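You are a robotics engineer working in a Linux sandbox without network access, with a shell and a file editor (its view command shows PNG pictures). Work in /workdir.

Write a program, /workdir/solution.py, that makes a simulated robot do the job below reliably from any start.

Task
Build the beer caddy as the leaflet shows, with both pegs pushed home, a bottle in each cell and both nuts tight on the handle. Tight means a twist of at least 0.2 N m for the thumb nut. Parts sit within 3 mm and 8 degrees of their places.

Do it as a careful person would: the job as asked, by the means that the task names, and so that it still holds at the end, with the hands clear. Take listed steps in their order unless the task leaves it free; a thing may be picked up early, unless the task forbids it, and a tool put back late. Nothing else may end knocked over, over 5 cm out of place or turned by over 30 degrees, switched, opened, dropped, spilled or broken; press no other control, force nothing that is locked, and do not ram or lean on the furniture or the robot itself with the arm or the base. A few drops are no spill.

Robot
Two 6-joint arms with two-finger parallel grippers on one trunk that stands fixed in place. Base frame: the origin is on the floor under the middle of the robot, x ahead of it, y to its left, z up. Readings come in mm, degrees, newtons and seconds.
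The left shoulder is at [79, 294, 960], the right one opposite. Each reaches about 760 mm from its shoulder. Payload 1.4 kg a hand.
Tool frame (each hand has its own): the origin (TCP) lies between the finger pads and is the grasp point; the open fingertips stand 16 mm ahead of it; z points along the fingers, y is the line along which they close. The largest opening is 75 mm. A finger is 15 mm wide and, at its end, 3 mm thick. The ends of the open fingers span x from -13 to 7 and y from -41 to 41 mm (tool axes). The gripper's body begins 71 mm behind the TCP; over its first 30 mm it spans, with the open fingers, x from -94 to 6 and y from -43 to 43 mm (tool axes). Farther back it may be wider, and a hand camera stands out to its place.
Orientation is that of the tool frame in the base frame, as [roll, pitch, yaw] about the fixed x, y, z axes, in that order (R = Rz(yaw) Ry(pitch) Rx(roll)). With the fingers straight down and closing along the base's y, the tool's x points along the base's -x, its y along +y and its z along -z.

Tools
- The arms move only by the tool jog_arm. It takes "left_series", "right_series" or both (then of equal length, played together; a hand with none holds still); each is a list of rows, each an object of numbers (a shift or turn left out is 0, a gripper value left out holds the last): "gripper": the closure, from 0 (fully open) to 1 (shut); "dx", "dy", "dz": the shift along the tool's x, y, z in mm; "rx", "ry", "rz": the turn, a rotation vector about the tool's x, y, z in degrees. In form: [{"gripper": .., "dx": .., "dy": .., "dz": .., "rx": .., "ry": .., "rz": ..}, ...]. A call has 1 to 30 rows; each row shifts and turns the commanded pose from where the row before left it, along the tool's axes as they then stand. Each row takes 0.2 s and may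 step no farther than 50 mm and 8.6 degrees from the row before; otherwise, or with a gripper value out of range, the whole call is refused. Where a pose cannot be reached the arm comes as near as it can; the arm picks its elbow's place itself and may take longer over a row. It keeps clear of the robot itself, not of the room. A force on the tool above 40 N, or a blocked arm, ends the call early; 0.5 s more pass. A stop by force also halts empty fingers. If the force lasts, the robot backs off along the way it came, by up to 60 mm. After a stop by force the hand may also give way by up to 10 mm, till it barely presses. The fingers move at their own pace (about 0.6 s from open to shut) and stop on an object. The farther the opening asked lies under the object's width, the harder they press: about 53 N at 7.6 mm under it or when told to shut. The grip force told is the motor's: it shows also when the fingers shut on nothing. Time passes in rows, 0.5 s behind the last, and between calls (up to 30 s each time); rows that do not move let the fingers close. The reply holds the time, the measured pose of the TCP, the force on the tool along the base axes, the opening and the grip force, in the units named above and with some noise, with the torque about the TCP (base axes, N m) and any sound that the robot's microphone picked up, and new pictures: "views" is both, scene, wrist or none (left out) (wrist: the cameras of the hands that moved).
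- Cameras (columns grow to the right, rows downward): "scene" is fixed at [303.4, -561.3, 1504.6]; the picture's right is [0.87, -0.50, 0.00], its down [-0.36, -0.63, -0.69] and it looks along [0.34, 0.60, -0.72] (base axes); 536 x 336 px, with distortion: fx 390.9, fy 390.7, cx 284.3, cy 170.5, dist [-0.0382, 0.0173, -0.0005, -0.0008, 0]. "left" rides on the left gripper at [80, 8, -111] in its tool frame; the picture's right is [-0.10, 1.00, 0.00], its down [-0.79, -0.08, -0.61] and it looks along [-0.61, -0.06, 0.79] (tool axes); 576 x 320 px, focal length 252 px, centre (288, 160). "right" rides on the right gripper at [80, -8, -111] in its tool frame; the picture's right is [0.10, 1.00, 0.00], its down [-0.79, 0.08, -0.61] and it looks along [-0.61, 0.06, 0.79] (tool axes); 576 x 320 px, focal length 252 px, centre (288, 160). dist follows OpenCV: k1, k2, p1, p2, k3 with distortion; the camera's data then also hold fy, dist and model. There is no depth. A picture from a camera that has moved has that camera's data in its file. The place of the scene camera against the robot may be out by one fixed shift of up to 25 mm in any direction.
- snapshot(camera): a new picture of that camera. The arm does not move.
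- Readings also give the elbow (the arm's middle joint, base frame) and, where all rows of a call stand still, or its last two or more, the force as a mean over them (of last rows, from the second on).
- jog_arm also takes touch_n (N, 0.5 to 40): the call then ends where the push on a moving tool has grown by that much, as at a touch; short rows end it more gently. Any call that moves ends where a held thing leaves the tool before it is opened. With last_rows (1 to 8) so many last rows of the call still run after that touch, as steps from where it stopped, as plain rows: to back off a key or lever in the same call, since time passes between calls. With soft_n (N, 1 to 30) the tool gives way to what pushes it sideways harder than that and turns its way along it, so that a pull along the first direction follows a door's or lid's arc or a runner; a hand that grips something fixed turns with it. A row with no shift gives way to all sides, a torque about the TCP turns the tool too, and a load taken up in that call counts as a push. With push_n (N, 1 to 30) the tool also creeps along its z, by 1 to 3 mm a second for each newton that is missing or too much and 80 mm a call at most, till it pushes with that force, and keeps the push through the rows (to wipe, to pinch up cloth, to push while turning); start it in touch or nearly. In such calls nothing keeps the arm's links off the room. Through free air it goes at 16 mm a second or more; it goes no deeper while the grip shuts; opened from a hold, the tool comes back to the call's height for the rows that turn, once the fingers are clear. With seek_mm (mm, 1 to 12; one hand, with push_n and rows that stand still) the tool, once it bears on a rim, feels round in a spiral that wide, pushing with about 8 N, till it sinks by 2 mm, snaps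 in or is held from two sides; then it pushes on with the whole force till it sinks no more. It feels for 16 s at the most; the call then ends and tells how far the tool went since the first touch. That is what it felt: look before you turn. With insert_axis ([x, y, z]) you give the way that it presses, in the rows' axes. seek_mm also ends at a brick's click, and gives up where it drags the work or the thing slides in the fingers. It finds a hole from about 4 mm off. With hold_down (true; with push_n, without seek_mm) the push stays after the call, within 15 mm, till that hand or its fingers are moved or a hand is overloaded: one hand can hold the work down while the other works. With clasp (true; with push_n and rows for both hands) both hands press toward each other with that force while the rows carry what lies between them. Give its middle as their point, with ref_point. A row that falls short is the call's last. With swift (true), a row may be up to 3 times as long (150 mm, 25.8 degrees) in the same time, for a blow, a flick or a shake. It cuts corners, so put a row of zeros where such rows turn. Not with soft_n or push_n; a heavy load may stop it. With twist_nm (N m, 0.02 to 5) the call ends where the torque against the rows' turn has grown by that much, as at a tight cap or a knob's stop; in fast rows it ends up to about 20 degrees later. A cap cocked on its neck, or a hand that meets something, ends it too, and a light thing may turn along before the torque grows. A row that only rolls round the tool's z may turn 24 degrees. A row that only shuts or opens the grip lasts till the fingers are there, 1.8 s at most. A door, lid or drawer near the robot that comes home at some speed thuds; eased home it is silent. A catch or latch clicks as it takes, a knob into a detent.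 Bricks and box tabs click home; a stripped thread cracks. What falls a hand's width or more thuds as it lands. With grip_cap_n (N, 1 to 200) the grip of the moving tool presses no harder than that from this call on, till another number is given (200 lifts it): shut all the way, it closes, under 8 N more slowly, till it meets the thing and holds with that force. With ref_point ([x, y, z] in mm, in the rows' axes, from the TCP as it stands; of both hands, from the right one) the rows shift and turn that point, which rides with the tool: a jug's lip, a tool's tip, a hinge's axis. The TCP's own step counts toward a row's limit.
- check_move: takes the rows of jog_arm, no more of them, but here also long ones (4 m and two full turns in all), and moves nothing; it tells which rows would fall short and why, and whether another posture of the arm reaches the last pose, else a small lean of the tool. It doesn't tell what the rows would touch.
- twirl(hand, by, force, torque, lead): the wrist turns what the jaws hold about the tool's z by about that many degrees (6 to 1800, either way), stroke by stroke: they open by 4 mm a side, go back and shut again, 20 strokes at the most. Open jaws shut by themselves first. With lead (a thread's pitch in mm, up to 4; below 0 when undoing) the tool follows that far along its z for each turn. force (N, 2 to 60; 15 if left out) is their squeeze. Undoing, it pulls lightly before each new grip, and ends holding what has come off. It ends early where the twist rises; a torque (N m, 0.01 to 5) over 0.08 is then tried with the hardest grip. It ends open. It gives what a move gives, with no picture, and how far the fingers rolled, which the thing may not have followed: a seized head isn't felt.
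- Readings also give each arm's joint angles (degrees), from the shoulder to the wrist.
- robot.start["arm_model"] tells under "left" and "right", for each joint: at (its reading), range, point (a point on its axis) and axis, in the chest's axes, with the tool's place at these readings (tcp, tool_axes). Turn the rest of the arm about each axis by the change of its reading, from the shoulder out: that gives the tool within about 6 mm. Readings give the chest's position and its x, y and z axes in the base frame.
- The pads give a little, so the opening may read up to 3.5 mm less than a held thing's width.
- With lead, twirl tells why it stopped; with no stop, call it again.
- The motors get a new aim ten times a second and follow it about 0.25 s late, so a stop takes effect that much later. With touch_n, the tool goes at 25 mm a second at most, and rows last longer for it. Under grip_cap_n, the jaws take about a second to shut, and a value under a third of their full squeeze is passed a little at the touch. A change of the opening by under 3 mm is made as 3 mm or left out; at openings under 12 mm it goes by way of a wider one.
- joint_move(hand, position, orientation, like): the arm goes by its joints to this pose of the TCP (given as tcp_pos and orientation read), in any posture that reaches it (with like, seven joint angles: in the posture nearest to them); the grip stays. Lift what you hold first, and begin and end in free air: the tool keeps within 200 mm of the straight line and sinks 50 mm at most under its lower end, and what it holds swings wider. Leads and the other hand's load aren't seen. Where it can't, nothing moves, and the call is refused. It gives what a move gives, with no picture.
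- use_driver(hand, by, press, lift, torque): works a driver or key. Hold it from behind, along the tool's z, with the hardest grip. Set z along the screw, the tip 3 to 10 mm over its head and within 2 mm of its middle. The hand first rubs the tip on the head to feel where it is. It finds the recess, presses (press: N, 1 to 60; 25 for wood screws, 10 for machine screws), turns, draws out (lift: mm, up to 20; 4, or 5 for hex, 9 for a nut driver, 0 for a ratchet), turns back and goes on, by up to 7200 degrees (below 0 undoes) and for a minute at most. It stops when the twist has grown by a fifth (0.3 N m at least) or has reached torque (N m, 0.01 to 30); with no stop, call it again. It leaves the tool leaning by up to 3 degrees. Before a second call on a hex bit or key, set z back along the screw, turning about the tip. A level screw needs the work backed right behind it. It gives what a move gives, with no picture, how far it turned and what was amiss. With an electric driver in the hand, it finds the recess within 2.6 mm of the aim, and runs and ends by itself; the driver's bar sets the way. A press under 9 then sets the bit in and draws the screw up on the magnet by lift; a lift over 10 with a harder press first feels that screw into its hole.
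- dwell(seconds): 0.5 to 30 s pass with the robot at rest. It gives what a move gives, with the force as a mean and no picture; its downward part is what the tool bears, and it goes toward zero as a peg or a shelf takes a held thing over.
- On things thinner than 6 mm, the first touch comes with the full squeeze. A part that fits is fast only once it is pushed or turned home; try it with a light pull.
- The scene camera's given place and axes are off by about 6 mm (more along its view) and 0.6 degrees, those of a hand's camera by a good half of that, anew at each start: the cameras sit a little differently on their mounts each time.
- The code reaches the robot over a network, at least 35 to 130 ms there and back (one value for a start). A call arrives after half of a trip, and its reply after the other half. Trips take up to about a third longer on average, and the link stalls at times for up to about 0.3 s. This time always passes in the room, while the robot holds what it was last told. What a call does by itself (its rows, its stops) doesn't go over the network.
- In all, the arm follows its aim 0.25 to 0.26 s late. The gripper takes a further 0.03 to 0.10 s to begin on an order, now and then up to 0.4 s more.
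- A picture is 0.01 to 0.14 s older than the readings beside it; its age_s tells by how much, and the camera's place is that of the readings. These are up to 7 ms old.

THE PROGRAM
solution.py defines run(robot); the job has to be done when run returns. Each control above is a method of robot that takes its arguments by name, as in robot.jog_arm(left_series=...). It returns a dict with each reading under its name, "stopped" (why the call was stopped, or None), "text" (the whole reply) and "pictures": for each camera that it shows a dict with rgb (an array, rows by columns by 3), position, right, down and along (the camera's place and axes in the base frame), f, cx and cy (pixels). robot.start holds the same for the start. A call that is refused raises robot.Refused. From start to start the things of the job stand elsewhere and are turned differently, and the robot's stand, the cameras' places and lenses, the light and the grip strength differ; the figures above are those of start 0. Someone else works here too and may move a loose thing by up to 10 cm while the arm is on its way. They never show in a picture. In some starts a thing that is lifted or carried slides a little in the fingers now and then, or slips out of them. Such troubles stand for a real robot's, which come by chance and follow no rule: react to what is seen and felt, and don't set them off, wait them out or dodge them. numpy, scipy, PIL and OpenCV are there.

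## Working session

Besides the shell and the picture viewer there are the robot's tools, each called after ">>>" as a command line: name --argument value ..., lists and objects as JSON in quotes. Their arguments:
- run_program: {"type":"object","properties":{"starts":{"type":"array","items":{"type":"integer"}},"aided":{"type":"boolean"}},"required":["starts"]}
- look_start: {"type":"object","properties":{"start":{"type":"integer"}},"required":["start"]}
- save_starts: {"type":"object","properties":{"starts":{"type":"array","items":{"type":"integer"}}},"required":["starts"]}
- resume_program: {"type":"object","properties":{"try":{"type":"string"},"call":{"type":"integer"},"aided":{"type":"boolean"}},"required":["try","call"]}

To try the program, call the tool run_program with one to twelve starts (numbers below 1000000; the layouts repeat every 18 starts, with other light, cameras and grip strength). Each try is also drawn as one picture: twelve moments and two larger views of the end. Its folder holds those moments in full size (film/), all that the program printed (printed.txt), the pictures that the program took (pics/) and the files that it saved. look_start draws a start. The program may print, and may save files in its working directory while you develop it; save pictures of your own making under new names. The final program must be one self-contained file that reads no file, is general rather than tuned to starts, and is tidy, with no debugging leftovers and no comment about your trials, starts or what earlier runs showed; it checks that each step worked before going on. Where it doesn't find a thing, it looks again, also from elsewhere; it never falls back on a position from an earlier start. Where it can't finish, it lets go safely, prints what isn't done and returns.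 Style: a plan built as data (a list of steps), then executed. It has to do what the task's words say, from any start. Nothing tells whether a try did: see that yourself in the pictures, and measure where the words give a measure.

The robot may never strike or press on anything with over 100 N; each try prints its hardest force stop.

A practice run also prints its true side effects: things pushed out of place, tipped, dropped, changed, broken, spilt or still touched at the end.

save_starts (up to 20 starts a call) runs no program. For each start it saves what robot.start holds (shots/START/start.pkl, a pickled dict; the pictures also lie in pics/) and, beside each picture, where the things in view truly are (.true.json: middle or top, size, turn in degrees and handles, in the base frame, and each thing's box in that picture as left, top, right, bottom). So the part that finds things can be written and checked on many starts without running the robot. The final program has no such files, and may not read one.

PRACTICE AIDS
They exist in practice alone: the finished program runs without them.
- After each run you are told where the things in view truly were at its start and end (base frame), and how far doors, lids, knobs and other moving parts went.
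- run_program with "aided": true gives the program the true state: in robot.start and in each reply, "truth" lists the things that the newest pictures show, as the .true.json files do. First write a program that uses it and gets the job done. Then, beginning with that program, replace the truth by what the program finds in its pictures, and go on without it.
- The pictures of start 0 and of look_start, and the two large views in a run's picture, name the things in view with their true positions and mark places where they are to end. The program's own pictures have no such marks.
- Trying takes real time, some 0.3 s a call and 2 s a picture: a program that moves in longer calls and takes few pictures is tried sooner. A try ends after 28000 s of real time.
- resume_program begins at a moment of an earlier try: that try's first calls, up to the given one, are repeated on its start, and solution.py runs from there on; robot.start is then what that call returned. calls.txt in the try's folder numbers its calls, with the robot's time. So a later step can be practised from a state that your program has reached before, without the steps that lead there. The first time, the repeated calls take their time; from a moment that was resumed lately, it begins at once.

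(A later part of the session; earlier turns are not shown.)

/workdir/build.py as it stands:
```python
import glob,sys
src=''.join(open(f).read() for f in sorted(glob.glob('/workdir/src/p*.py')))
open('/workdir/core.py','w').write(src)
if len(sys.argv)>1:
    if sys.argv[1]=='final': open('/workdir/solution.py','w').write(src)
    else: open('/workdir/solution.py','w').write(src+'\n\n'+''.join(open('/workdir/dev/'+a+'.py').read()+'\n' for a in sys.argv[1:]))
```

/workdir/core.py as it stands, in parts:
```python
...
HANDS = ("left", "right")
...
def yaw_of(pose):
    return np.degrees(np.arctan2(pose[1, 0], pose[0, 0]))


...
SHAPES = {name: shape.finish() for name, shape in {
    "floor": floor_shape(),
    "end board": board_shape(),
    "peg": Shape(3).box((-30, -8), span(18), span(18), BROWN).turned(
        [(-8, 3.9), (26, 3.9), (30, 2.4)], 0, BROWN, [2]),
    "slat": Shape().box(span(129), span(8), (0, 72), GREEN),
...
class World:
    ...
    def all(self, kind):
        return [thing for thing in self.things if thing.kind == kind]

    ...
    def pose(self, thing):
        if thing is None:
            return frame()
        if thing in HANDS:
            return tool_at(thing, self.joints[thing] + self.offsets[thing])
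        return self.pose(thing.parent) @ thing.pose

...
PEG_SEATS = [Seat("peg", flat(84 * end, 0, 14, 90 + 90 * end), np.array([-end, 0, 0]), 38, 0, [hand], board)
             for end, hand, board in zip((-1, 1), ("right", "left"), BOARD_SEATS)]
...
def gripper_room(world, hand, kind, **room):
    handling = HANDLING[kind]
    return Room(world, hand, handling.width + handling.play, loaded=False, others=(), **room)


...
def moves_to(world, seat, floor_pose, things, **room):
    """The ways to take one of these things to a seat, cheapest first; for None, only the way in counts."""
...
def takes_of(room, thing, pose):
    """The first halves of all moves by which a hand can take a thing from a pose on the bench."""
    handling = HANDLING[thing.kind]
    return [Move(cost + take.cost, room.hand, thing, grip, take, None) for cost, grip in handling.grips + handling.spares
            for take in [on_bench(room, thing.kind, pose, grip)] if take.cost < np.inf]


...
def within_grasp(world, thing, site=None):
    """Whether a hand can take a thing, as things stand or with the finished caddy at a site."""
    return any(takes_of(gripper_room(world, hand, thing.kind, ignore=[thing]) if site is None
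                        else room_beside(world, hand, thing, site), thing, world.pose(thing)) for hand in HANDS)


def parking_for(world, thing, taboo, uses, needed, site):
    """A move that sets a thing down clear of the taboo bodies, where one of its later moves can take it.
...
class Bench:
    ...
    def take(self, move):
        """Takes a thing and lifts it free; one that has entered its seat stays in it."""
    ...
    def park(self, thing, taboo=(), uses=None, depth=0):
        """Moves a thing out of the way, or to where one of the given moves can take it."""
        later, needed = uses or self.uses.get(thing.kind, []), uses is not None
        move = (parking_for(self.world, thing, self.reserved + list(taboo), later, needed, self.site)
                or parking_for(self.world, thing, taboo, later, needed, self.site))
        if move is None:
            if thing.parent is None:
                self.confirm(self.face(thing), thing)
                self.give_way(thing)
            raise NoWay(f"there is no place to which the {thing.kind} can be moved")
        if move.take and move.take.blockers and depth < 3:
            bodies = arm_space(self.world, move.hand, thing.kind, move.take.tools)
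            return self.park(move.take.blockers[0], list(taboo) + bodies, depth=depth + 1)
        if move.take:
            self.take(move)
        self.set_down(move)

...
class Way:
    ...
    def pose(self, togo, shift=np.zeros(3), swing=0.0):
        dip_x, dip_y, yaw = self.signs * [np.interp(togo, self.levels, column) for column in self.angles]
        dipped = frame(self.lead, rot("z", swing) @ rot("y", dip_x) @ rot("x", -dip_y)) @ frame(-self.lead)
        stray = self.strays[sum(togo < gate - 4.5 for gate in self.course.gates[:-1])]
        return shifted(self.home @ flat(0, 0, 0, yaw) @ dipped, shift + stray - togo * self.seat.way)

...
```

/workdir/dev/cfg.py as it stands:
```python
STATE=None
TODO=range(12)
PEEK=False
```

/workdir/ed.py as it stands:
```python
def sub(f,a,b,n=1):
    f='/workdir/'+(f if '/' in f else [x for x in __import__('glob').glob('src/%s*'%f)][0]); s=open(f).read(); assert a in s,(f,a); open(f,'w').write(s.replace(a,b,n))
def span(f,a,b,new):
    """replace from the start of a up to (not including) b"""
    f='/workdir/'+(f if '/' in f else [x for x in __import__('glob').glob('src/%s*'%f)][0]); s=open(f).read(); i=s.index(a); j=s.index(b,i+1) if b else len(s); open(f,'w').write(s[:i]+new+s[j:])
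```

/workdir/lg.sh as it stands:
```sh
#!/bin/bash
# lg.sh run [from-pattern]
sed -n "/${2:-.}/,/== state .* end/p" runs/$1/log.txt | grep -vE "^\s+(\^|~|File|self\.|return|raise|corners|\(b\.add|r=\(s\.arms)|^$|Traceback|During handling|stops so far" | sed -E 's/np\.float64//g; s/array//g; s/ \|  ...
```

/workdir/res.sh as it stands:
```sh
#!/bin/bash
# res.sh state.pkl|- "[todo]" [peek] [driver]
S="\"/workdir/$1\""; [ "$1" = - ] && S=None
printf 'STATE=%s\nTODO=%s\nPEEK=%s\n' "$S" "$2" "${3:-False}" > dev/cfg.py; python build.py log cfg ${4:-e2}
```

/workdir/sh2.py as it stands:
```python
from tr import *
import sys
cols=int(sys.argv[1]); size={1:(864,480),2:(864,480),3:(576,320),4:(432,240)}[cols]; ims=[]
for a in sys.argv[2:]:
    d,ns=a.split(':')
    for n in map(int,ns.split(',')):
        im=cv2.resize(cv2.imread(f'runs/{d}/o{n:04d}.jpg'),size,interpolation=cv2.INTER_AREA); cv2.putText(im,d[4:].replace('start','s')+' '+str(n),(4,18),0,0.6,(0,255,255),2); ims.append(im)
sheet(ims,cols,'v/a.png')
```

>>> run_program --starts '[19,20,31]'

```text
start 19: the program ran to its end; ended at 213 s after 159 calls; force stops 0; side effects: none; picture: runs/041_start19/film.png
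truly, at the start (base frame, mm): caddy floor middle [647.0, 84.0, 752.0], turned -75.0 degrees; end board middle [645.0, 372.0, 862.0], turned -90.0 degrees; locking peg middle [511.0, -90.0, 749.0], turned -111.0 degrees; side slat middle [410.0, 320.0, 780.0], turned -90.0 degrees; end board middle [645.0, 308.0, 862.0], turned 90.0 degrees; locking peg middle [449.0, 14.0, 749.0], turned -89.0 degrees; side slat middle [462.0, 320.0, 780.0], turned -90.0 degrees; notched divider middle [465.0, -205.0, 780.0], turned 0.0 degrees; forked divider middle [514.0, 320.0, 776.0], turned -90.0 degrees; handle bar middle [501.0, 106.0, 748.0], turned -89.0 degrees; stubby bottle middle [689.0, -102.0, 824.0], turned -46.0 degrees; stubby bottle middle [594.0, -101.0, 824.0], turned 37.0 degrees; stubby bottle middle [405.0, -110.0, 824.0], turned 89.0 degrees; stubby bottle middle [600.0, -209.0, 824.0], turned -105.0 degrees; thumb nut middle [447.0, 204.0, 747.0], turned -86.0 degrees; thumb nut middle [371.0, 63.0, 747.0], turned -31.0 degrees
truly, at the end (base frame, mm): caddy floor middle [557.0, 53.0, 752.0], turned -91.0 degrees; end board middle [558.0, 119.0, 863.0], turned -91.0 degrees; locking peg middle [511.0, -90.0, 749.0], turned -111.0 degrees; side slat middle [410.0, 320.0, 780.0], turned -90.0 degrees; end board middle [556.0, -13.0, 862.0], turned 89.0 degrees; locking peg middle [449.0, 14.0, 749.0], turned -89.0 degrees; side slat middle [462.0, 320.0, 780.0], turned -90.0 degrees; notched divider middle [465.0, -205.0, 780.0], turned 0.0 degrees; forked divider middle [514.0, 320.0, 776.0], turned -90.0 degrees; handle bar middle [541.0, 456.0, 748.0], turned 1.0 degrees; stubby bottle middle [689.0, -102.0, 824.0], turned -46.0 degrees; stubby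 bottle middle [594.0, -101.0, 824.0], turned 37.0 degrees; stubby bottle middle [405.0, -110.0, 824.0], turned 89.0 degrees; stubby bottle middle [600.0, -209.0, 824.0], turned -105.0 degrees; thumb nut middle [447.0, 204.0, 747.0], turned -86.0 degrees; thumb nut middle [371.0, 63.0, 747.0], turned -31.0 degrees
3: there is no place to which the peg can be moved
3: there is no place to which the peg can be moved
3: there is no place to which the peg can be moved
3: there is no place to which the peg can be moved
3: there is no place to which the peg can be moved
3: there is no place to which the peg can be moved
3: there is no place to which the peg can be moved
3: there is no place to which the peg can be moved
GAVE UP at 3
real 218 cpu 43

start 20: the program ran to its end; ended at 939 s after 524 calls; force stops 0; side effects: none; picture: runs/041_start20/film.png
truly, at the start (base frame, mm): caddy floor middle [535.0, 9.0, 752.0], turned -177.0 degrees; end board middle [595.0, 272.0, 862.0], turned -90.0 degrees; locking peg middle [474.0, -229.0, 749.0], turned -107.0 degrees; side slat middle [360.0, 220.0, 780.0], turned -90.0 degrees; end board middle [595.0, 208.0, 862.0], turned 90.0 degrees; locking peg middle [403.0, -201.0, 749.0], turned -63.0 degrees; side slat middle [412.0, 220.0, 780.0], turned -90.0 degrees; notched divider middle [415.0, -305.0, 780.0], turned 0.0 degrees; forked divider middle [464.0, 220.0, 776.0], turned -90.0 degrees; handle bar middle [402.0, -116.0, 748.0], turned 179.0 degrees; stubby bottle middle [649.0, -204.0, 824.0], turned -34.0 degrees; stubby bottle middle [634.0, -344.0, 824.0], turned -158.0 degrees; stubby bottle middle [549.0, -174.0, 824.0], turned -92.0 degrees; stubby bottle middle [549.0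, -336.0, 824.0], turned 92.0 degrees; thumb nut middle [539.0, -239.0, 747.0], turned 119.0 degrees; thumb nut middle [368.0, 23.0, 747.0], turned -7.0 degrees
truly, at the end (base frame, mm): caddy floor middle [388.0, -33.0, 752.0], turned 120.0 degrees; end board middle [354.0, 24.0, 862.0], turned -60.0 degrees; locking peg middle [345.0, 40.0, 754.0], turned 138.0 degrees; side slat middle [444.0, 0.0, 800.0], turned -60.0 degrees; end board middle [421.0, -90.0, 863.0], turned 120.0 degrees; locking peg middle [431.0, -105.0, 754.0], turned 145.0 degrees; side slat middle [332.0, -66.0, 800.0], turned -60.0 degrees; notched divider middle [388.0, -33.0, 792.0], turned 30.0 degrees; forked divider middle [388.0, -33.0, 796.0], turned -60.0 degrees; handle bar middle [422.0, 351.0, 748.0], turned -169.0 degrees; stubby bottle middle [649.0, -204.0, 824.0], turned -34.0 degrees; stubby bottle middle [634.0, -344.0, 824.0], turned -158.0 degrees; stubby bottle middle [700.0, -276.0, 824.0], turned -113.0 degrees; stubby bottle middle [712.0, -83.0, 824.0], turned 110.0 degrees; thumb nut middle [539.0, -239.0, 747.0], turned 119.0 degrees; thumb nut middle [555.0, 329.0, 747.0], turned 42.0 degrees
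4: the peg is not where it was
real 870 cpu 113

start 31: the program ran to its end; ended at 753 s after 484 calls; force stops 0; side effects: none; picture: runs/041_start31/film.png
truly, at the start (base frame, mm): caddy floor middle [561.0, 32.0, 752.0], turned 11.0 degrees; end board middle [545.0, 272.0, 862.0], turned -90.0 degrees; locking peg middle [348.0, -112.0, 749.0], turned -89.0 degrees; side slat middle [310.0, 220.0, 780.0], turned -90.0 degrees; end board middle [545.0, 208.0, 862.0], turned 90.0 degrees; locking peg middle [427.0, -180.0, 749.0], turned -75.0 degrees; side slat middle [362.0, 220.0, 780.0], turned -90.0 degrees; notched divider middle [365.0, -305.0, 780.0], turned 0.0 degrees; forked divider middle [414.0, 220.0, 776.0], turned -90.0 degrees; handle bar middle [353.0, 62.0, 748.0], turned -8.0 degrees; stubby bottle middle [605.0, -178.0, 824.0], turned 133.0 degrees; stubby bottle middle [719.0, -300.0, 824.0], turned 3.0 degrees; stubby bottle middle [518.0, -236.0, 824.0], turned -6.0 degrees; stubby bottle middle [400.0, -36.0, 824.0], turned -170.0 degrees; thumb nut middle [353.0, -353.0, 747.0], turned 119.0 degrees; thumb nut middle [479.0, -168.0, 747.0], turned -154.0 degrees
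truly, at the end (base frame, mm): caddy floor middle [389.0, -26.0, 752.0], turned -60.0 degrees; end board middle [356.0, 31.0, 863.0], turned -60.0 degrees; locking peg middle [347.0, 48.0, 754.0], turned -158.0 degrees; side slat middle [445.0, 6.0, 800.0], turned -60.0 degrees; end board middle [422.0, -83.0, 862.0], turned 120.0 degrees; side slat middle [333.0, -58.0, 800.0], turned -60.0 degrees; notched divider middle [388.0, -27.0, 792.0], turned 30.0 degrees; forked divider middle [386.0, 223.0, 757.0], turned -90.0 degrees; handle bar middle [460.0, 346.0, 748.0], turned 5.0 degrees; stubby bottle middle [663.0, -176.0, 824.0], turned 134.0 degrees; stubby bottle middle [719.0, -300.0, 824.0], turned 3.0 degrees; stubby bottle middle [651.0, -272.0, 824.0], turned -12.0 degrees; stubby bottle middle [339.0, -215.0, 824.0], turned 176.0 degrees; thumb nut middle [353.0, -353.0, 747.0], turned 119.0 degrees; thumb nut middle [479.0, -168.0, 747.0], turned -154.0 degrees; white hose middle [335.0, -496.0, 744.0]
9: stopped in row 7 (left hand): the held thing left the tool
9: the fingers shut to 0.0 mm instead of holding the forked divider
9: the fingers shut to 0.0 mm instead of holding the forked divider
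9: the fingers shut to 0.0 mm instead of holding the forked divider
9: the fingers shut to 0.0 mm instead of holding the forked divider
9: the fingers shut to 0.0 mm instead of holding the forked divider
9: the fingers shut to 0.0 mm instead of holding the forked divider
9: the fingers shut to 0.0 mm instead of holding the forked divider
GAVE UP at 9
real 720 cpu 99
```

```bash
cd /workdir && grep -l "left the tool\|slipped out" runs/*/log.txt | wc -l; for f in $(grep -l "left the tool\|slipped out" runs/0[2-4]*/log.txt); do echo $f $(grep -E "^TROUBLE.*(left the tool|slipped out)" $f | sed -E 's/Stopped|Changed|stopped in|the held thing left the tool//g' | cut -c8-110); done; cat /tmp/m_a.txt | cut -c1-420
```

```text
14
runs/025_start0/log.txt
runs/028_start5/log.txt 3 ('an arm was stopped: row 6 (right hand): ; the commanded pose is now the measured one') add>fetch>
runs/032_start1/log.txt 5 ('an arm was stopped: row 6 (left hand): ; the commanded pose is now the measured one') peg>add>fet 19 ('an arm was stopped: row 4 (left hand): ; the commanded pose is now the measured one') tighten>tu
runs/032_start5/log.txt 3 ('an arm was stopped: row 6 (left hand): ; the commanded pose is now the measured one') peg>add>fet 3 ('an arm was stopped: row 4 (right hand): ; the commanded pose is now the measured one') peg>add>fi 12 ('an arm was stopped: row 7 (left hand): ; the commanded pose is now the measured one') add>fetch>
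runs/034_start12/log.txt 12 NoWay('an arm was stopped: row 6 (left hand): ; the commanded pose is now the measured one') add>f 16 NoWay('an arm was stopped: row 7 (right hand): ; the commanded pose is now the measured one') add> 19 NoWay('an arm was stopped: row 4 (left hand): ; the commanded pose is now the measured one') tight 19 NoWay('an arm was stopped: row 4 (left hand): ; the commanded pose is now the measured one') tight
runs/034_start14/log.txt 17 NoWay('an arm was stopped: row 4 (right hand): ; the commanded pose is now the measured one') tigh 17 NoWay('an arm was stopped: row 4 (right hand): ; the commanded pose is now the measured one') tigh 17 NoWay('an arm was stopped: row 4 (right hand): ; the commanded pose is now the measured one') tigh 17 NoWay('an arm was stopped: row 4 (right hand): ; the commanded pose is now the measured one') tigh 17 NoWay('an arm was stopped: row 4 (right hand): ; the commanded pose is now the measured one') tigh 17 NoWay('an arm was stopped: row 4 (right hand): ; the commanded pose is now the measured one') tigh 17 NoWay('an arm was stopped: row 4 (right hand): ; the commanded pose is now the measured one') tigh 17 NoWay('an arm was stopped: row 4 (right hand): ; the commanded pose is now the measured one') tigh
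runs/034_start15/log.txt 18 NoWay('an arm was stopped: row 4 (right hand): ; the commanded pose is now the measured one') tigh 18 NoWay('an arm was stopped: row 4 (right hand): ; the commanded pose is now the measured one') tigh 18 NoWay('an arm was stopped: row 4 (right hand): ; the commanded pose is now the measured one') tigh 19 NoWay('an arm was stopped: row 3 (right hand): ; the commanded pose is now the measured one') tigh 19 NoWay('an arm was stopped: row 4 (right hand): ; the commanded pose is now the measured one') tigh
runs/034_start17/log.txt 17 NoWay('an arm was stopped: row 4 (right hand): ; the commanded pose is now the measured one') tigh 17 NoWay('an arm was stopped: row 4 (right hand): ; the commanded pose is now the measured one') tigh 17 NoWay('an arm was stopped: row 4 (right hand): ; the commanded pose is now the measured one') tigh 17 NoWay('an arm was stopped: row 3 (right hand): ; the commanded pose is now the measured one') tigh 17 NoWay('an arm was stopped: row 4 (right hand): ; the commanded pose is now the measured one') tigh 17 NoWay('an arm was stopped: row 4 (right hand): ; the commanded pose is now the measured one') tigh 17 NoWay('an arm was stopped: row 4 (right hand): ; the commanded pose is now the measured one') tigh 17 NoWay('an arm was stopped: row 4 (right hand): ; the commanded pose is now the measured one') tigh
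runs/034_start9/log.txt 17 NoWay('an arm was stopped: row 4 (left hand): ; the commanded pose is now the measured one') tight 17 NoWay('an arm was stopped: row 4 (left hand): ; the commanded pose is now the measured one') tight 17 NoWay('an arm was stopped: row 4 (left hand): ; the commanded pose is now the measured one') tight 17 NoWay('an arm was stopped: row 3 (left hand): ; the commanded pose is now the measured one') tight 18 NoWay('an arm was stopped: row 3 (left hand): ; the commanded pose is now the measured one') tight 18 NoWay('an arm was stopped: row 3 (left hand): ; the commanded pose is now the measured one') tight 19 NoWay('an arm was stopped: row 4 (left hand): ; the commanded pose is now the measured one') tight 19 NoWay('an arm was stopped: row 4 (left hand): ; the commanded pose is now the measured one') tight 19 NoWay('an arm was stopped: row 4 (left hand): ; the commanded pose is now the measured one') tight
runs/035_start14/log.txt 17 NoWay('an arm was stopped: row 4 (right hand): ; the commanded pose is now the measured one') tigh 17 NoWay('an arm was stopped: row 2 (right hand): ; the commanded pose is now the measured one') tigh 17 NoWay('an arm was stopped: row 2 (right hand): ; the commanded pose is now the measured one') tigh 17 NoWay('an arm was stopped: row 4 (right hand): ; the commanded pose is now the measured one') tigh
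runs/039_start29/log.txt 2 ('a part has slipped out of the fingers') add>fetch>take>look>look
runs/039_start33/log.txt 11 (' row 5 (left hand): ') add>fetch>take>line>follow>follow>send>send
runs/040_start32/log.txt 0 (' row 6 (left hand): ') <lambda>>move_caddy>slide_to>park>take>line>follow>follow>send>send
runs/041_start31/log.txt 9 (' row 7 (left hand): ') add>bring>take>line>follow>follow>send>send
0 68s cpu, 989s sim l:h l:floor @527,75,86 l:end l:end r:peg r:b r:peg r:peg l:peg l:end @385,40,117 l:slat l:slat r:notched l:forked r:peg l:peg l:b r:b r:b r:b l:h r:nut r:nut | 
1 85s cpu, 1059s sim l:h l:floor @589,75,83 l:end l:end l:b r:b r:peg l:end @562,5,95 l:peg l:peg l:nut l:nut l:end @435,59,117 l:slat l:slat r:notched l:forked r:peg l:peg l:b r:b l:b r:b l:h l:nut l:nut | 
2 77s cpu, 998s sim l:h r:floor @531,-7,84 l:end l:end r:b r:b r:peg r:peg l:peg r:nut r:end @397,8,122 l:slat l:slat r:notched l:forked r:peg l:peg l:b r:b r:b r:b l:h r:nut r:nut | 
3 87s cpu, 1023s sim l:floor @490,42,82 l:end l:end r:b r:peg r:b r:peg r:peg l:peg l:h l:end @394,13,121 l:slat l:slat r:notched l:forked r:b r:peg l:peg l:b r:b r:b r:b l:h r:nut r:nut | 
4 122s cpu, 989s sim l:floor @467,98,85 l:end l:end r:b r:nut r:peg l:peg l:peg l:end @371,31,120 l:slat l:slat r:notched l:forked r:b r:peg l:peg l:b r:b l:b r:b l:h l:h r:nut r:nut | 11: no way was found to bring the peg to its place; 
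5 112s cpu, 1078s sim r:b l:floor @479,34,83 l:end l:end l:b l:b r:peg r:peg l:nut l:peg r:h r:end @358,-34,118 l:slat l:slat r:notched l:forked r:h r:peg l:peg l:b l:b r:b r:b l:h l:nut l:nut | 
6 114s cpu, 1003s sim l:h r:floor @557,7,86 l:end l:end r:b r:peg l:b r:peg l:peg r:nut r:end @435,8,143 l:slat l:slat r:notched l:forked r:end @435,8,113 r:peg l:peg l:b r:b r:b r:b l:h r:nut r:nut | 
7 162s cpu, 1073s sim l:end l:end r:b r:peg l:b l:peg l:h l:peg l:b l:nut l:nut l:end @375,57,120 l:slat l:slat r:notched l:forked r:b r:peg l:peg l:b l:b l:b r:b l:h l:nut l:nut | 11: no way was found to bring the peg to its place; 
8 92s cpu, 979s sim l:end l:end r:peg r:b l:b l:b r:peg r:peg l:peg r:end @394,8,120 l:slat l:slat r:notched l:forked r:peg l:peg l:b r:b l:b r:b l:h r:nut r:nut | 
```

```bash
cd /workdir && W=170 ./lg.sh 041_start31 "step 8 True" | sed -n 1,40p; W=170 ./lg.sh 041_start19 "step 2 True" | sed -n 1,14p
```

```text
== state 375 t=653.6 step 8 True
 look 376 left 0.1s slat:0.57/11
 look 377 right 0.1s notche:0.85/56
 sits notched divider [ 0. 0. 0.85 56.39] [ 0.12 0.1 -0.83] [ -1.02 0.16 179.91]
[377 654s] grasp ('left', 'forked divider', ([404., 235., 744.]), (1.8))
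 move 378 left rows 14 err [-4.8 2.1 -2.5] [0.3 0.8 0. ] F [-2.1 1.2 -0.1] w 21.3
 look 379 left 0.1s forked:0.72/52
 look 381 left 0.1s forked:0.69/45
 STOP 385 stopped in row 7 (left hand): the held thing left the tool ('l', 0.0, 42.2, [413.5, 261.7, 848.3], [0.7, -0.7, -1.3], [-0.04, -0.04, 0.0])
TROUBLE 9 Stopped('stopped in row 7 (left hand): the held thing left the tool') add>bring>take>line>follow>follow>send>send
== state 387 t=667.5 trouble 9
recover forked divider
 look 391 left 0.1s forked:0.35/72
 look 392 right 0.1s forked:0.12/15
 look 393 left 0.1s forked:0.32/71
 look 394 right 0.1s forked:0.11/16 notche:0.85/43
 sits notched divider [ 0. 0. 0.85 42.59] [ 0.1 0.08 -0.6 ] [ -1.08 0.21 179.84]
[394 671s] grasp ('left', 'forked divider', ([404., 234., 744.]), (1.8))
 look 396 left 0.1s forked:0.34/71
 look 398 left 0.1s forked:0.34/76
TROUBLE 9 Changed('the fingers shut to 0.0 mm instead of holding the forked divider') add>bring>take>grasp
== state 402 t=680.8 trouble 9
recover forked divider
 look 403 left 0.1s forked:0.34/72 bottle:0.42/6
 look 404 right 0.1s forked:0.10/16
 look 405 left 0.1s forked:0.33/72 bottle:0.42/6
 look 406 right 0.1s forked:0.08/16 notche:0.83/43
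 sits notched divider [ 0. 0. 0.83 42.65] [-0.01 0.07 -0.75] [ -1.21 0.22 179.96]
[406 681s] grasp ('left', 'forked divider', ([404., 235., 744.]), (1.8))
 look 408 left 0.1s forked:0.34/71
 look 410 left 0.1s forked:0.34/76
TROUBLE 9 Changed('the fingers shut to 0.0 mm instead of holding the forked divider') add>bring>take>grasp
== state 414 t=691.0 trouble 9
recover None
 look 415 left 0.1s forked:0.33/72
 look 416 right 0.1s forked:0.07/16
 look 417 left 0.1s forked:0.34/72
 look 418 right 0.1s forked:0.09/16 notche:0.84/43
 sits notched divider [ 0. 0. 0.84 42.72] [-0.03 0.08 -0.64] [ -1.18 0.3 179.87]
[418 691s] grasp ('left', 'forked divider', ([404., 235., 744.]), (1.8))
== state 97 t=150.6 step 2 True
 look 98 left 0.1s end bo:0.82/100
 look 99 right 0.1s end bo:0.83/84 handle:0.37/9
 sits end board [ 0.82 100.36 0.83 83.94] [-0.16 0.03 0.2 ] [ 0.03 0.07 -0.1 ]
 look 101 right 0.1s peg:0.65/18 handle:0.05/13
TROUBLE 3 NoWay('there is no place to which the peg can be moved') add>bring>prepare>park
== state 101 t=154.4 trouble 3
recover peg
 look 102 left 0.1s 
 look 103 right 0.2s handle:0.05/13 | missing handle
 look 104 left 0.2s end bo:0.85/101 | missing handle
 look 105 right 0.2s end bo:0.87/70 | missing handle
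 sits end board [ 0.85 100.99 0.87 70.46] [-0.12 0. 0.28] [ 0.02 0.07 -0.14]
 look 107 left 0.3s slat:0.57/36 nut:0.36/11
```

```bash
cd /workdir && python sh2.py 2 041_start31:381,391 041_start19:101,107; ls runs/041_start31/film | head -20; grep -n '"slat rack"\|"divider stand"\|def rack_shape\|def stand' -A4 src/p2*.py | head -40
```

```text
00_0s.png
01_23s.png
02_63s.png
03_98s.png
04_125s.png
05_169s.png
06_240s.png
07_306s.png
08_383s.png
09_486s.png
10_671s.png
11_753s.png
193:    "slat rack": Shape().box(span(124), span(146), (0, 13.8), PALE),
194:    "divider stand": Shape().box(span(133.5), span(27.5), (0, 13.8), PALE),
195-    "turning space": Shape().prism(ring(135, 16), 2, 0, 100, PALE, edges=False),
196-    "finger +": finger_shape(1), "finger -": finger_shape(-1),
197-    "left hand": hand_shape(1), "right hand": hand_shape(-1),
198-    "left camera": camera_shape(1), "right camera": camera_shape(-1),
```

View /workdir/v/a.png

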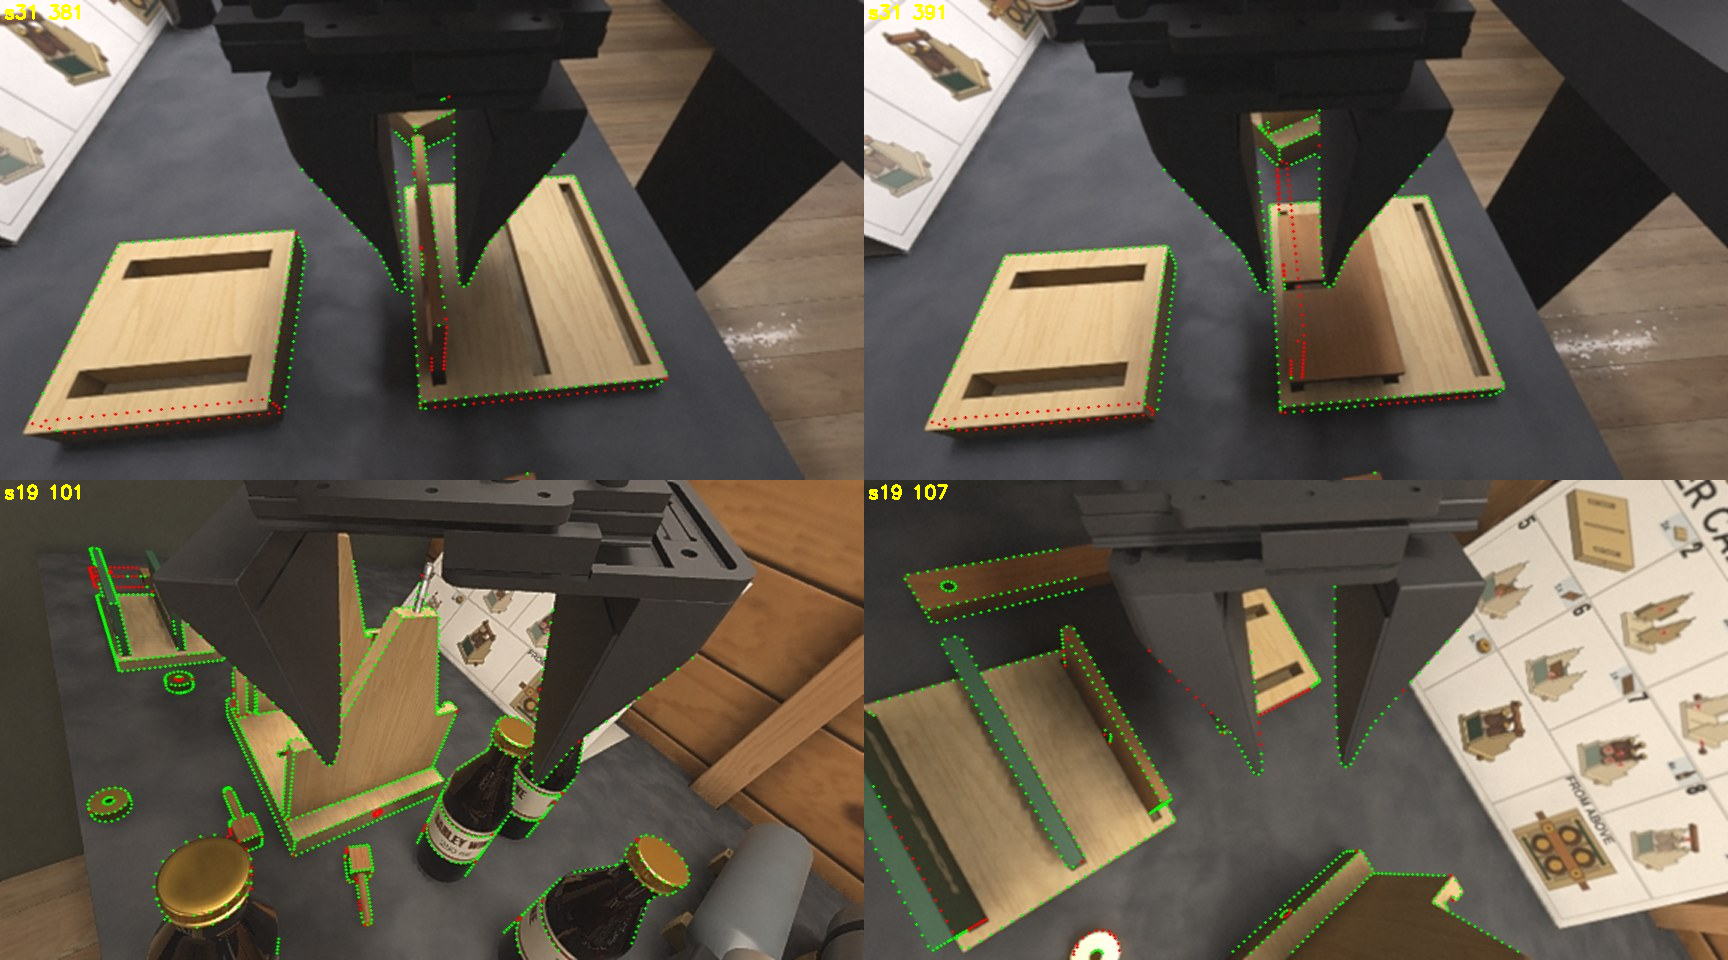

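```bash
cd /workdir && cat > k5.py <<'EOF'
import sys,pickle,time,numpy as np
import core
from core import *
np.set_printoptions(precision=1,suppress=True,linewidth=200)
class U(pickle.Unpickler):
    def persistent_load(s,p): return SHAPES[p[1]] if p[0]=='S' else None if p[0]=='R' else getattr(core,p[1])
def load(f): return U(open(f,'rb')).load()[0]
if __name__=='__main__':
    b=load('runs/041_start19/s0097.pkl'); w=b.world; F=w.pose(b.floor); print(F[:3,3],yaw_of(F))
    for m in (4,1):
      w.margin=m
      for p in w.all('peg'):
        print(m,'peg',w.pose(p)[:3,3],yaw_of(w.pose(p)),within_grasp(w,p),within_grasp(w,p,F))
        for h in HANDS:
            print('  ',h,[(round(x.cost,1),[t.kind for t in x.take.blockers]) for x in takes_of(gripper_room(w,h,'peg',ignore=[p]),p,w.pose(p))])
      print([(x.hand,round(x.cost,1),[t.kind for t in x.give.blockers]) for x in moves_to(w,PEG_SEATS[0],F,[None],ignore=w.all('peg'))])
EOF
OMP_NUM_THREADS=1 python k5.py; cat /tmp/m_a.txt | tail -n +10 | cut -c1-420
```

```text
[555.1  40.4 740. ] 87.61032893030564
4 peg [445.8   3.6 749. ] 88.47845122227712 True True
   left [(np.float64(1.6), []), (np.float64(1.1), []), (np.float64(1.0), [])]
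   right [(np.float64(1.6), []), (np.float64(1.1), []), (np.float64(1.0), [])]
4 peg [ 505.2 -102.1  749. ] -111.3164674321727 True True
   left []
   right [(np.float64(2.8), [])]
[('right', np.float64(7.4), ['bottle', 'bottle'])]
1 peg [445.8   3.6 749. ] 88.47845122227712 True True
   left [(np.float64(1.6), []), (np.float64(1.1), []), (np.float64(1.0), [])]
   right [(np.float64(1.6), []), (np.float64(1.1), []), (np.float64(1.0), []), (np.float64(3.2), [])]
1 peg [ 505.2 -102.1  749. ] -111.3164674321727 True True
   left []
   right [(np.float64(2.8), [])]
[('right', np.float64(7.4), ['bottle', 'bottle']), ('right', np.float64(8.8), ['bottle', 'bottle'])]
```

```bash
cd /workdir && cat > e79.py <<'EOF'
from ed import *
sub('p9','''        move = (parking_for(self.world, thing, self.reserved + list(taboo), later, needed, self.site)
                or parking_for(self.world, thing, taboo, later, needed, self.site))
''','''        choices = [(self.reserved + list(taboo), needed), (taboo, needed)] + [(self.reserved, False)] * needed
        move = next(filter(None, (parking_for(self.world, thing, bodies, later, strict, self.site)
                                  for bodies, strict in choices)), None)
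''')
EOF
python e79.py; W=150 ./lg.sh 041_start20 "step 2 True" | grep -E "grasp|sits peg|press|== state|TROUBLE|slide|push_home|lead_in|set_down" | awk '/step 5 True/{p=1} /step 9 True/{p=0} !p' | head -80
```

```text
== state 105 t=177.9 step 2 True
[107 178s] grasp ('right', 'peg', ([ 396., -200., 749.]), (4.2))
[115 192s] set_down (([ 354., -242., 748.]), -39)
[124 210s] grasp ('right', 'bottle', ([ 542., -170., 740.]), (2.2))
[132 226s] set_down (([ 690., -270., 740.]), -5)
[141 244s] grasp ('right', 'bottle', ([ 545., -332., 740.]), (6.4))
[149 258s] set_down (([695., -80., 740.]), 19)
[158 277s] grasp ('right', 'peg', ([ 352., -242., 748.]), (2.9))
 lead_in [1 1 1] left togo 39.9 off [ 0. -1.1 0.4] turn [-0.2 -0.1 -0.3] sd [0.52 0.36 0.33 0.2 0.31 0.3 ]
 press 188 rows 4 goal 35.9 f 0.5 -> togo 34.5 off [ 0. -0.4 -0.5] turn [ 0.1 0.2 -0. ] F [-2.6 -0.2 0. ]
 press 189 rows 5 goal 26.5 f 0.5 -> togo 25.0 off [ 0. 0. -0.2] turn [ 0. -0.1 0.1] F [-1.5 -0.5 0.7]
 press 190 rows 6 goal 14.0 f 0.5 -> togo 12.4 off [ 0. -0.2 -0.1] turn [-0.1 0.1 -0.1] F [-1.3 -0.3 0.4]
 press 191 rows 7 goal -1.5 f 0.5 -> togo 0.0 off [-0. -0.2 -0.2] turn [ 0.3 0.1 -0. ] F [-0.9 -1.2 1.4]
 press 192 rows 3 goal -0.5 f 2.0 -> togo -0.5 off [ 0. -0.3 1.2] turn [ 0.2 -0. 0. ] F [ 1.3 -2.1 -1.3]
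 sits peg [ 0.82 10.75 0.58 36.19] [ 0.9 0.5 -0.31] [-1.77 -0.86 0.01]
== state 198 t=348.5 step 3 True
[200 348s] grasp ('right', 'peg', ([ 468., -227., 749.]), (2.1))
[208 364s] set_down (([ 434., -218., 748.]), -53)
[216 376s] grasp ('left', 'peg', ([ 436., -217., 748.]), (2.1))
TROUBLE 4 Changed('the peg is not where it was') add>bring>take>grasp>confirm
== state 222 t=385.8 trouble 4
[231 400s] grasp ('left', 'peg', ([ 435., -218., 749.]), (2.1))
 lead_in [1 1 1] right togo 40.6 off [0. 0.8 0.4] turn [0.1 0.2 0. ] sd [0.61 0.51 0.51 0.23 0.33 0.34]
 press 259 rows 4 goal 36.6 f 0.5 -> togo 34.2 off [0. 1.3 0.2] turn [ 0.3 0.1 -0.1] F [-1.6 0.9 1.3]
 press 260 rows 5 goal 26.2 f 0.5 -> togo 32.5 off [0. 0.9 1.8] turn [ 0.6 -0.3 0.7] F [-0.1 2.2 1.1]
 press 261 rows 22 goal 30.5 f 1.3 -> togo 22.6 off [0. 2. 2.6] turn [ 0.2 1.1 -0.7] F [ 0.8 0. -2. ]
 press 263 rows 5 goal 14.0 f 0.5 -> togo 11.3 off [0. 1.2 0.9] turn [ 0.1 0.3 -0.1] F [ 0.2 1.1 -1.1]
 press 264 rows 7 goal -1.5 f 0.5 -> togo -2.4 off [-0. 1.4 -0.8] turn [0. 0.1 0. ] F [-1.8 1.6 1.4]
 press 265 rows 3 goal -0.5 f 2.0 -> togo -2.5 off [ 0. 1.4 -0.6] turn [-0. 0.1 -0.2] F [-1.5 1. -0.3]
 sits peg [ 0.52 24.9 0.52 3.27] [ 0.43 0.01 -0.49] [-0.45 0.88 -0.02]
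== state 271 t=467.3 step 4 True
[271 467s] grasp ('left', 'nut', ([357., 25., 740.]), (2.5))
[282 511s] set_down (([537., 336., 741.]), 6)
[291 527s] slide (([374., -28., 740.]), 124)
[291 527s] grasp ('right', 'end board', ([524., -64., 744.]), (1.0))
== state 464 t=835.6 step 9 True
 sits peg [0 0 0 0] [ 0.37 0.79 -0.15] [-1.67 -1.34 0.7 ]
 sits peg [ 0. 0. 0.63 34.95] [-0.16 0.2 -0.38] [-11.6 -0.38 -0.29]
 sits peg [ 0.84 6.62 0.49 41.56] [-0.11 0.22 -0.43] [-12.22 -1.51 -0.15]
[475 859s] push_home ('right', ([-84.16, 0. , 14. ]))
[475 859s] grasp ('right', 'peg', ([ 422., -102., 754.]), (2.5))
 press 485 rows 30 goal -5.0 f 1.6 -> togo -1.5 off [ 0. -1. 1.4] turn [-0.3 0.3 -0.1] F [ 4.8 -2.7 -0.2]
 sits peg [ 0.7 6.76 0.92 22.9 ] [ 0.17 -0.2 -0.17] [-2.66 -0.78 0.05]
== state 490 t=882.2 step 10 True
 sits peg [0 0 0 0] [ 0.1 0.35 -0.65] [-0.32 0.82 -0.47]
 sits peg [ 0.5 25.17 0.42 28.85] [0.43 0.26 0.3 ] [-2.73 -0.08 -0.04]
 sits peg [ 0.56 22.36 0.47 24.73] [0.67 0.17 0.19] [-14.85 -0.47 0.18]
[500 901s] push_home ('left', ([84.67, 0. , 14. ]))
[500 901s] grasp ('left', 'peg', ([334., 43., 754.]), (2.5))
 press 512 rows 30 goal -5.0 f 1.6 -> togo -0.6 off [ 0. -1.9 -1.8] turn [-0.1 -0.8 0.3] F [-3.9 4.3 3.3]
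 sits peg [ 0.5 24.85 0. 0. ] [ 0.92 0.1 -0.41] [-0.32 0.92 0.09]
== state 517 t=932.3 step 11 True
== state 524 t=938.2 end
```

```bash
cd /workdir && W=150 ./lg.sh 041_start31 "step 2 True" | grep -E "grasp|sits peg|press|== state|TROUBLE|slide|push_home|lead_in|set_down" | awk '/step 5 True/{p=1} !p' | head -50
```

```text
== state 132 t=249.7 step 2 True
[134 250s] grasp ('right', 'bottle', ([ 524., -218., 740.]), (1.7))
[142 265s] set_down (([ 654., -249., 740.]), 10)
[150 276s] grasp ('right', 'bottle', ([ 608., -158., 740.]), (1.7))
[158 291s] set_down (([ 661., -152., 740.]), 17)
[166 300s] grasp ('right', 'peg', ([ 430., -166., 749.]), (2.7))
 lead_in [1 1 1] left togo 40.2 off [ 0. -1. 1.] turn [-0.3 -0.1 0.1] sd [0.5 0.4 0.5 0.23 0.33 0.28]
 press 188 rows 4 goal 36.2 f 0.5 -> togo 35.2 off [0. 0.7 0.2] turn [ 0.1 -0.2 0.2] F [-1.6 -0.3 -0.3]
 press 189 rows 5 goal 27.2 f 0.5 -> togo 25.4 off [0. 0. 0.5] turn [-0. -0.1 0.4] F [-1.3 -0.3 0.3]
 press 190 rows 6 goal 14.0 f 0.5 -> togo 12.2 off [0. 0.8 1.1] turn [-0.2 -0.3 0.6] F [-2. -0.7 0.9]
 press 191 rows 7 goal -1.5 f 0.5 -> togo -0.5 off [-0. 0.8 0.7] turn [ 0.2 -0.3 -0.2] F [-3.5 -2. 1.6]
 press 192 rows 3 goal -0.5 f 2.0 -> togo -0.8 off [-0. 1. 1.1] turn [ 0.3 -0.3 -0. ] F [-0.8 -2.1 1.5]
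 sits peg [ 0.76 20.33 0.67 23.32] [ 0.3 -0. 0.26] [-0.41 -0.26 0.04]
== state 198 t=347.0 step 3 True
[200 347s] grasp ('left', 'peg', ([ 349., -101., 749.]), (2.3))
 lead_in [1 1 1] right togo 39.7 off [ 0. -2.7 2.4] turn [-0.3 0.1 0.2] sd [0.57 0.41 0.39 0.24 0.31 0.32]
 press 227 rows 4 goal 35.7 f 0.5 -> togo 37.7 off [ 0. -2. 0.2] turn [-0.3 0.1 0.3] F [2.1 1.2 1.1]
 press 228 rows 22 goal 35.7 f 1.3 -> togo 30.8 off [0. 0.1 1.6] turn [ 0. 0.2 -0.3] F [ 3.4 0.9 -1.2]
 press 230 rows 5 goal 23.5 f 0.5 -> togo 21.5 off [ 0. -0.2 0.1] turn [-0.3 0.3 -0.2] F [ 1.1 0.5 -1.1]
 press 231 rows 5 goal 14.0 f 0.5 -> togo 13.1 off [ 0. 0. -1.3] turn [ 0.2 -0.4 -0.1] F [-1.8 0.7 1.1]
 press 232 rows 7 goal -1.5 f 0.5 -> togo 2.1 off [ 0. -0.2 -1.3] turn [ 0.5 -0.4 0.6] F [-0.8 2.7 0.4]
 press 233 rows 4 goal -1.5 f 0.5 -> togo 2.1 off [ 0. -1. 0.2] turn [ 0.4 -0.4 0.6] F [ 0.2 1.2 -0.9]
 press 234 rows 22 goal 0.1 f 1.3 -> togo -0.7 off [ 0. -0.6 0.8] turn [0.4 0.1 0.2] F [ 2.6 0.8 -1.9]
 press 236 rows 3 goal -0.5 f 2.0 -> togo -0.5 off [ 0. -0.5 0.4] turn [ 0.1 0.1 -0. ] F [ 1.2 2. -0.8]
 sits peg [ 0.58 23.74 0.61 3.98] [ 0.58 -0.11 -0.47] [ 1.15 0.9 -0.14]
== state 242 t=420.0 step 4 True
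[242 420s] slide (([381., -10., 740.]), 124)
[242 420s] grasp ('right', 'end board', ([532., -65., 744.]), (1.0))
```

```bash
cd /workdir && cat /tmp/m_a.txt | tail -n +10 | cut -c1-420; ./res.sh - "range(len(PLAN))"
```

```text
(no output)
```

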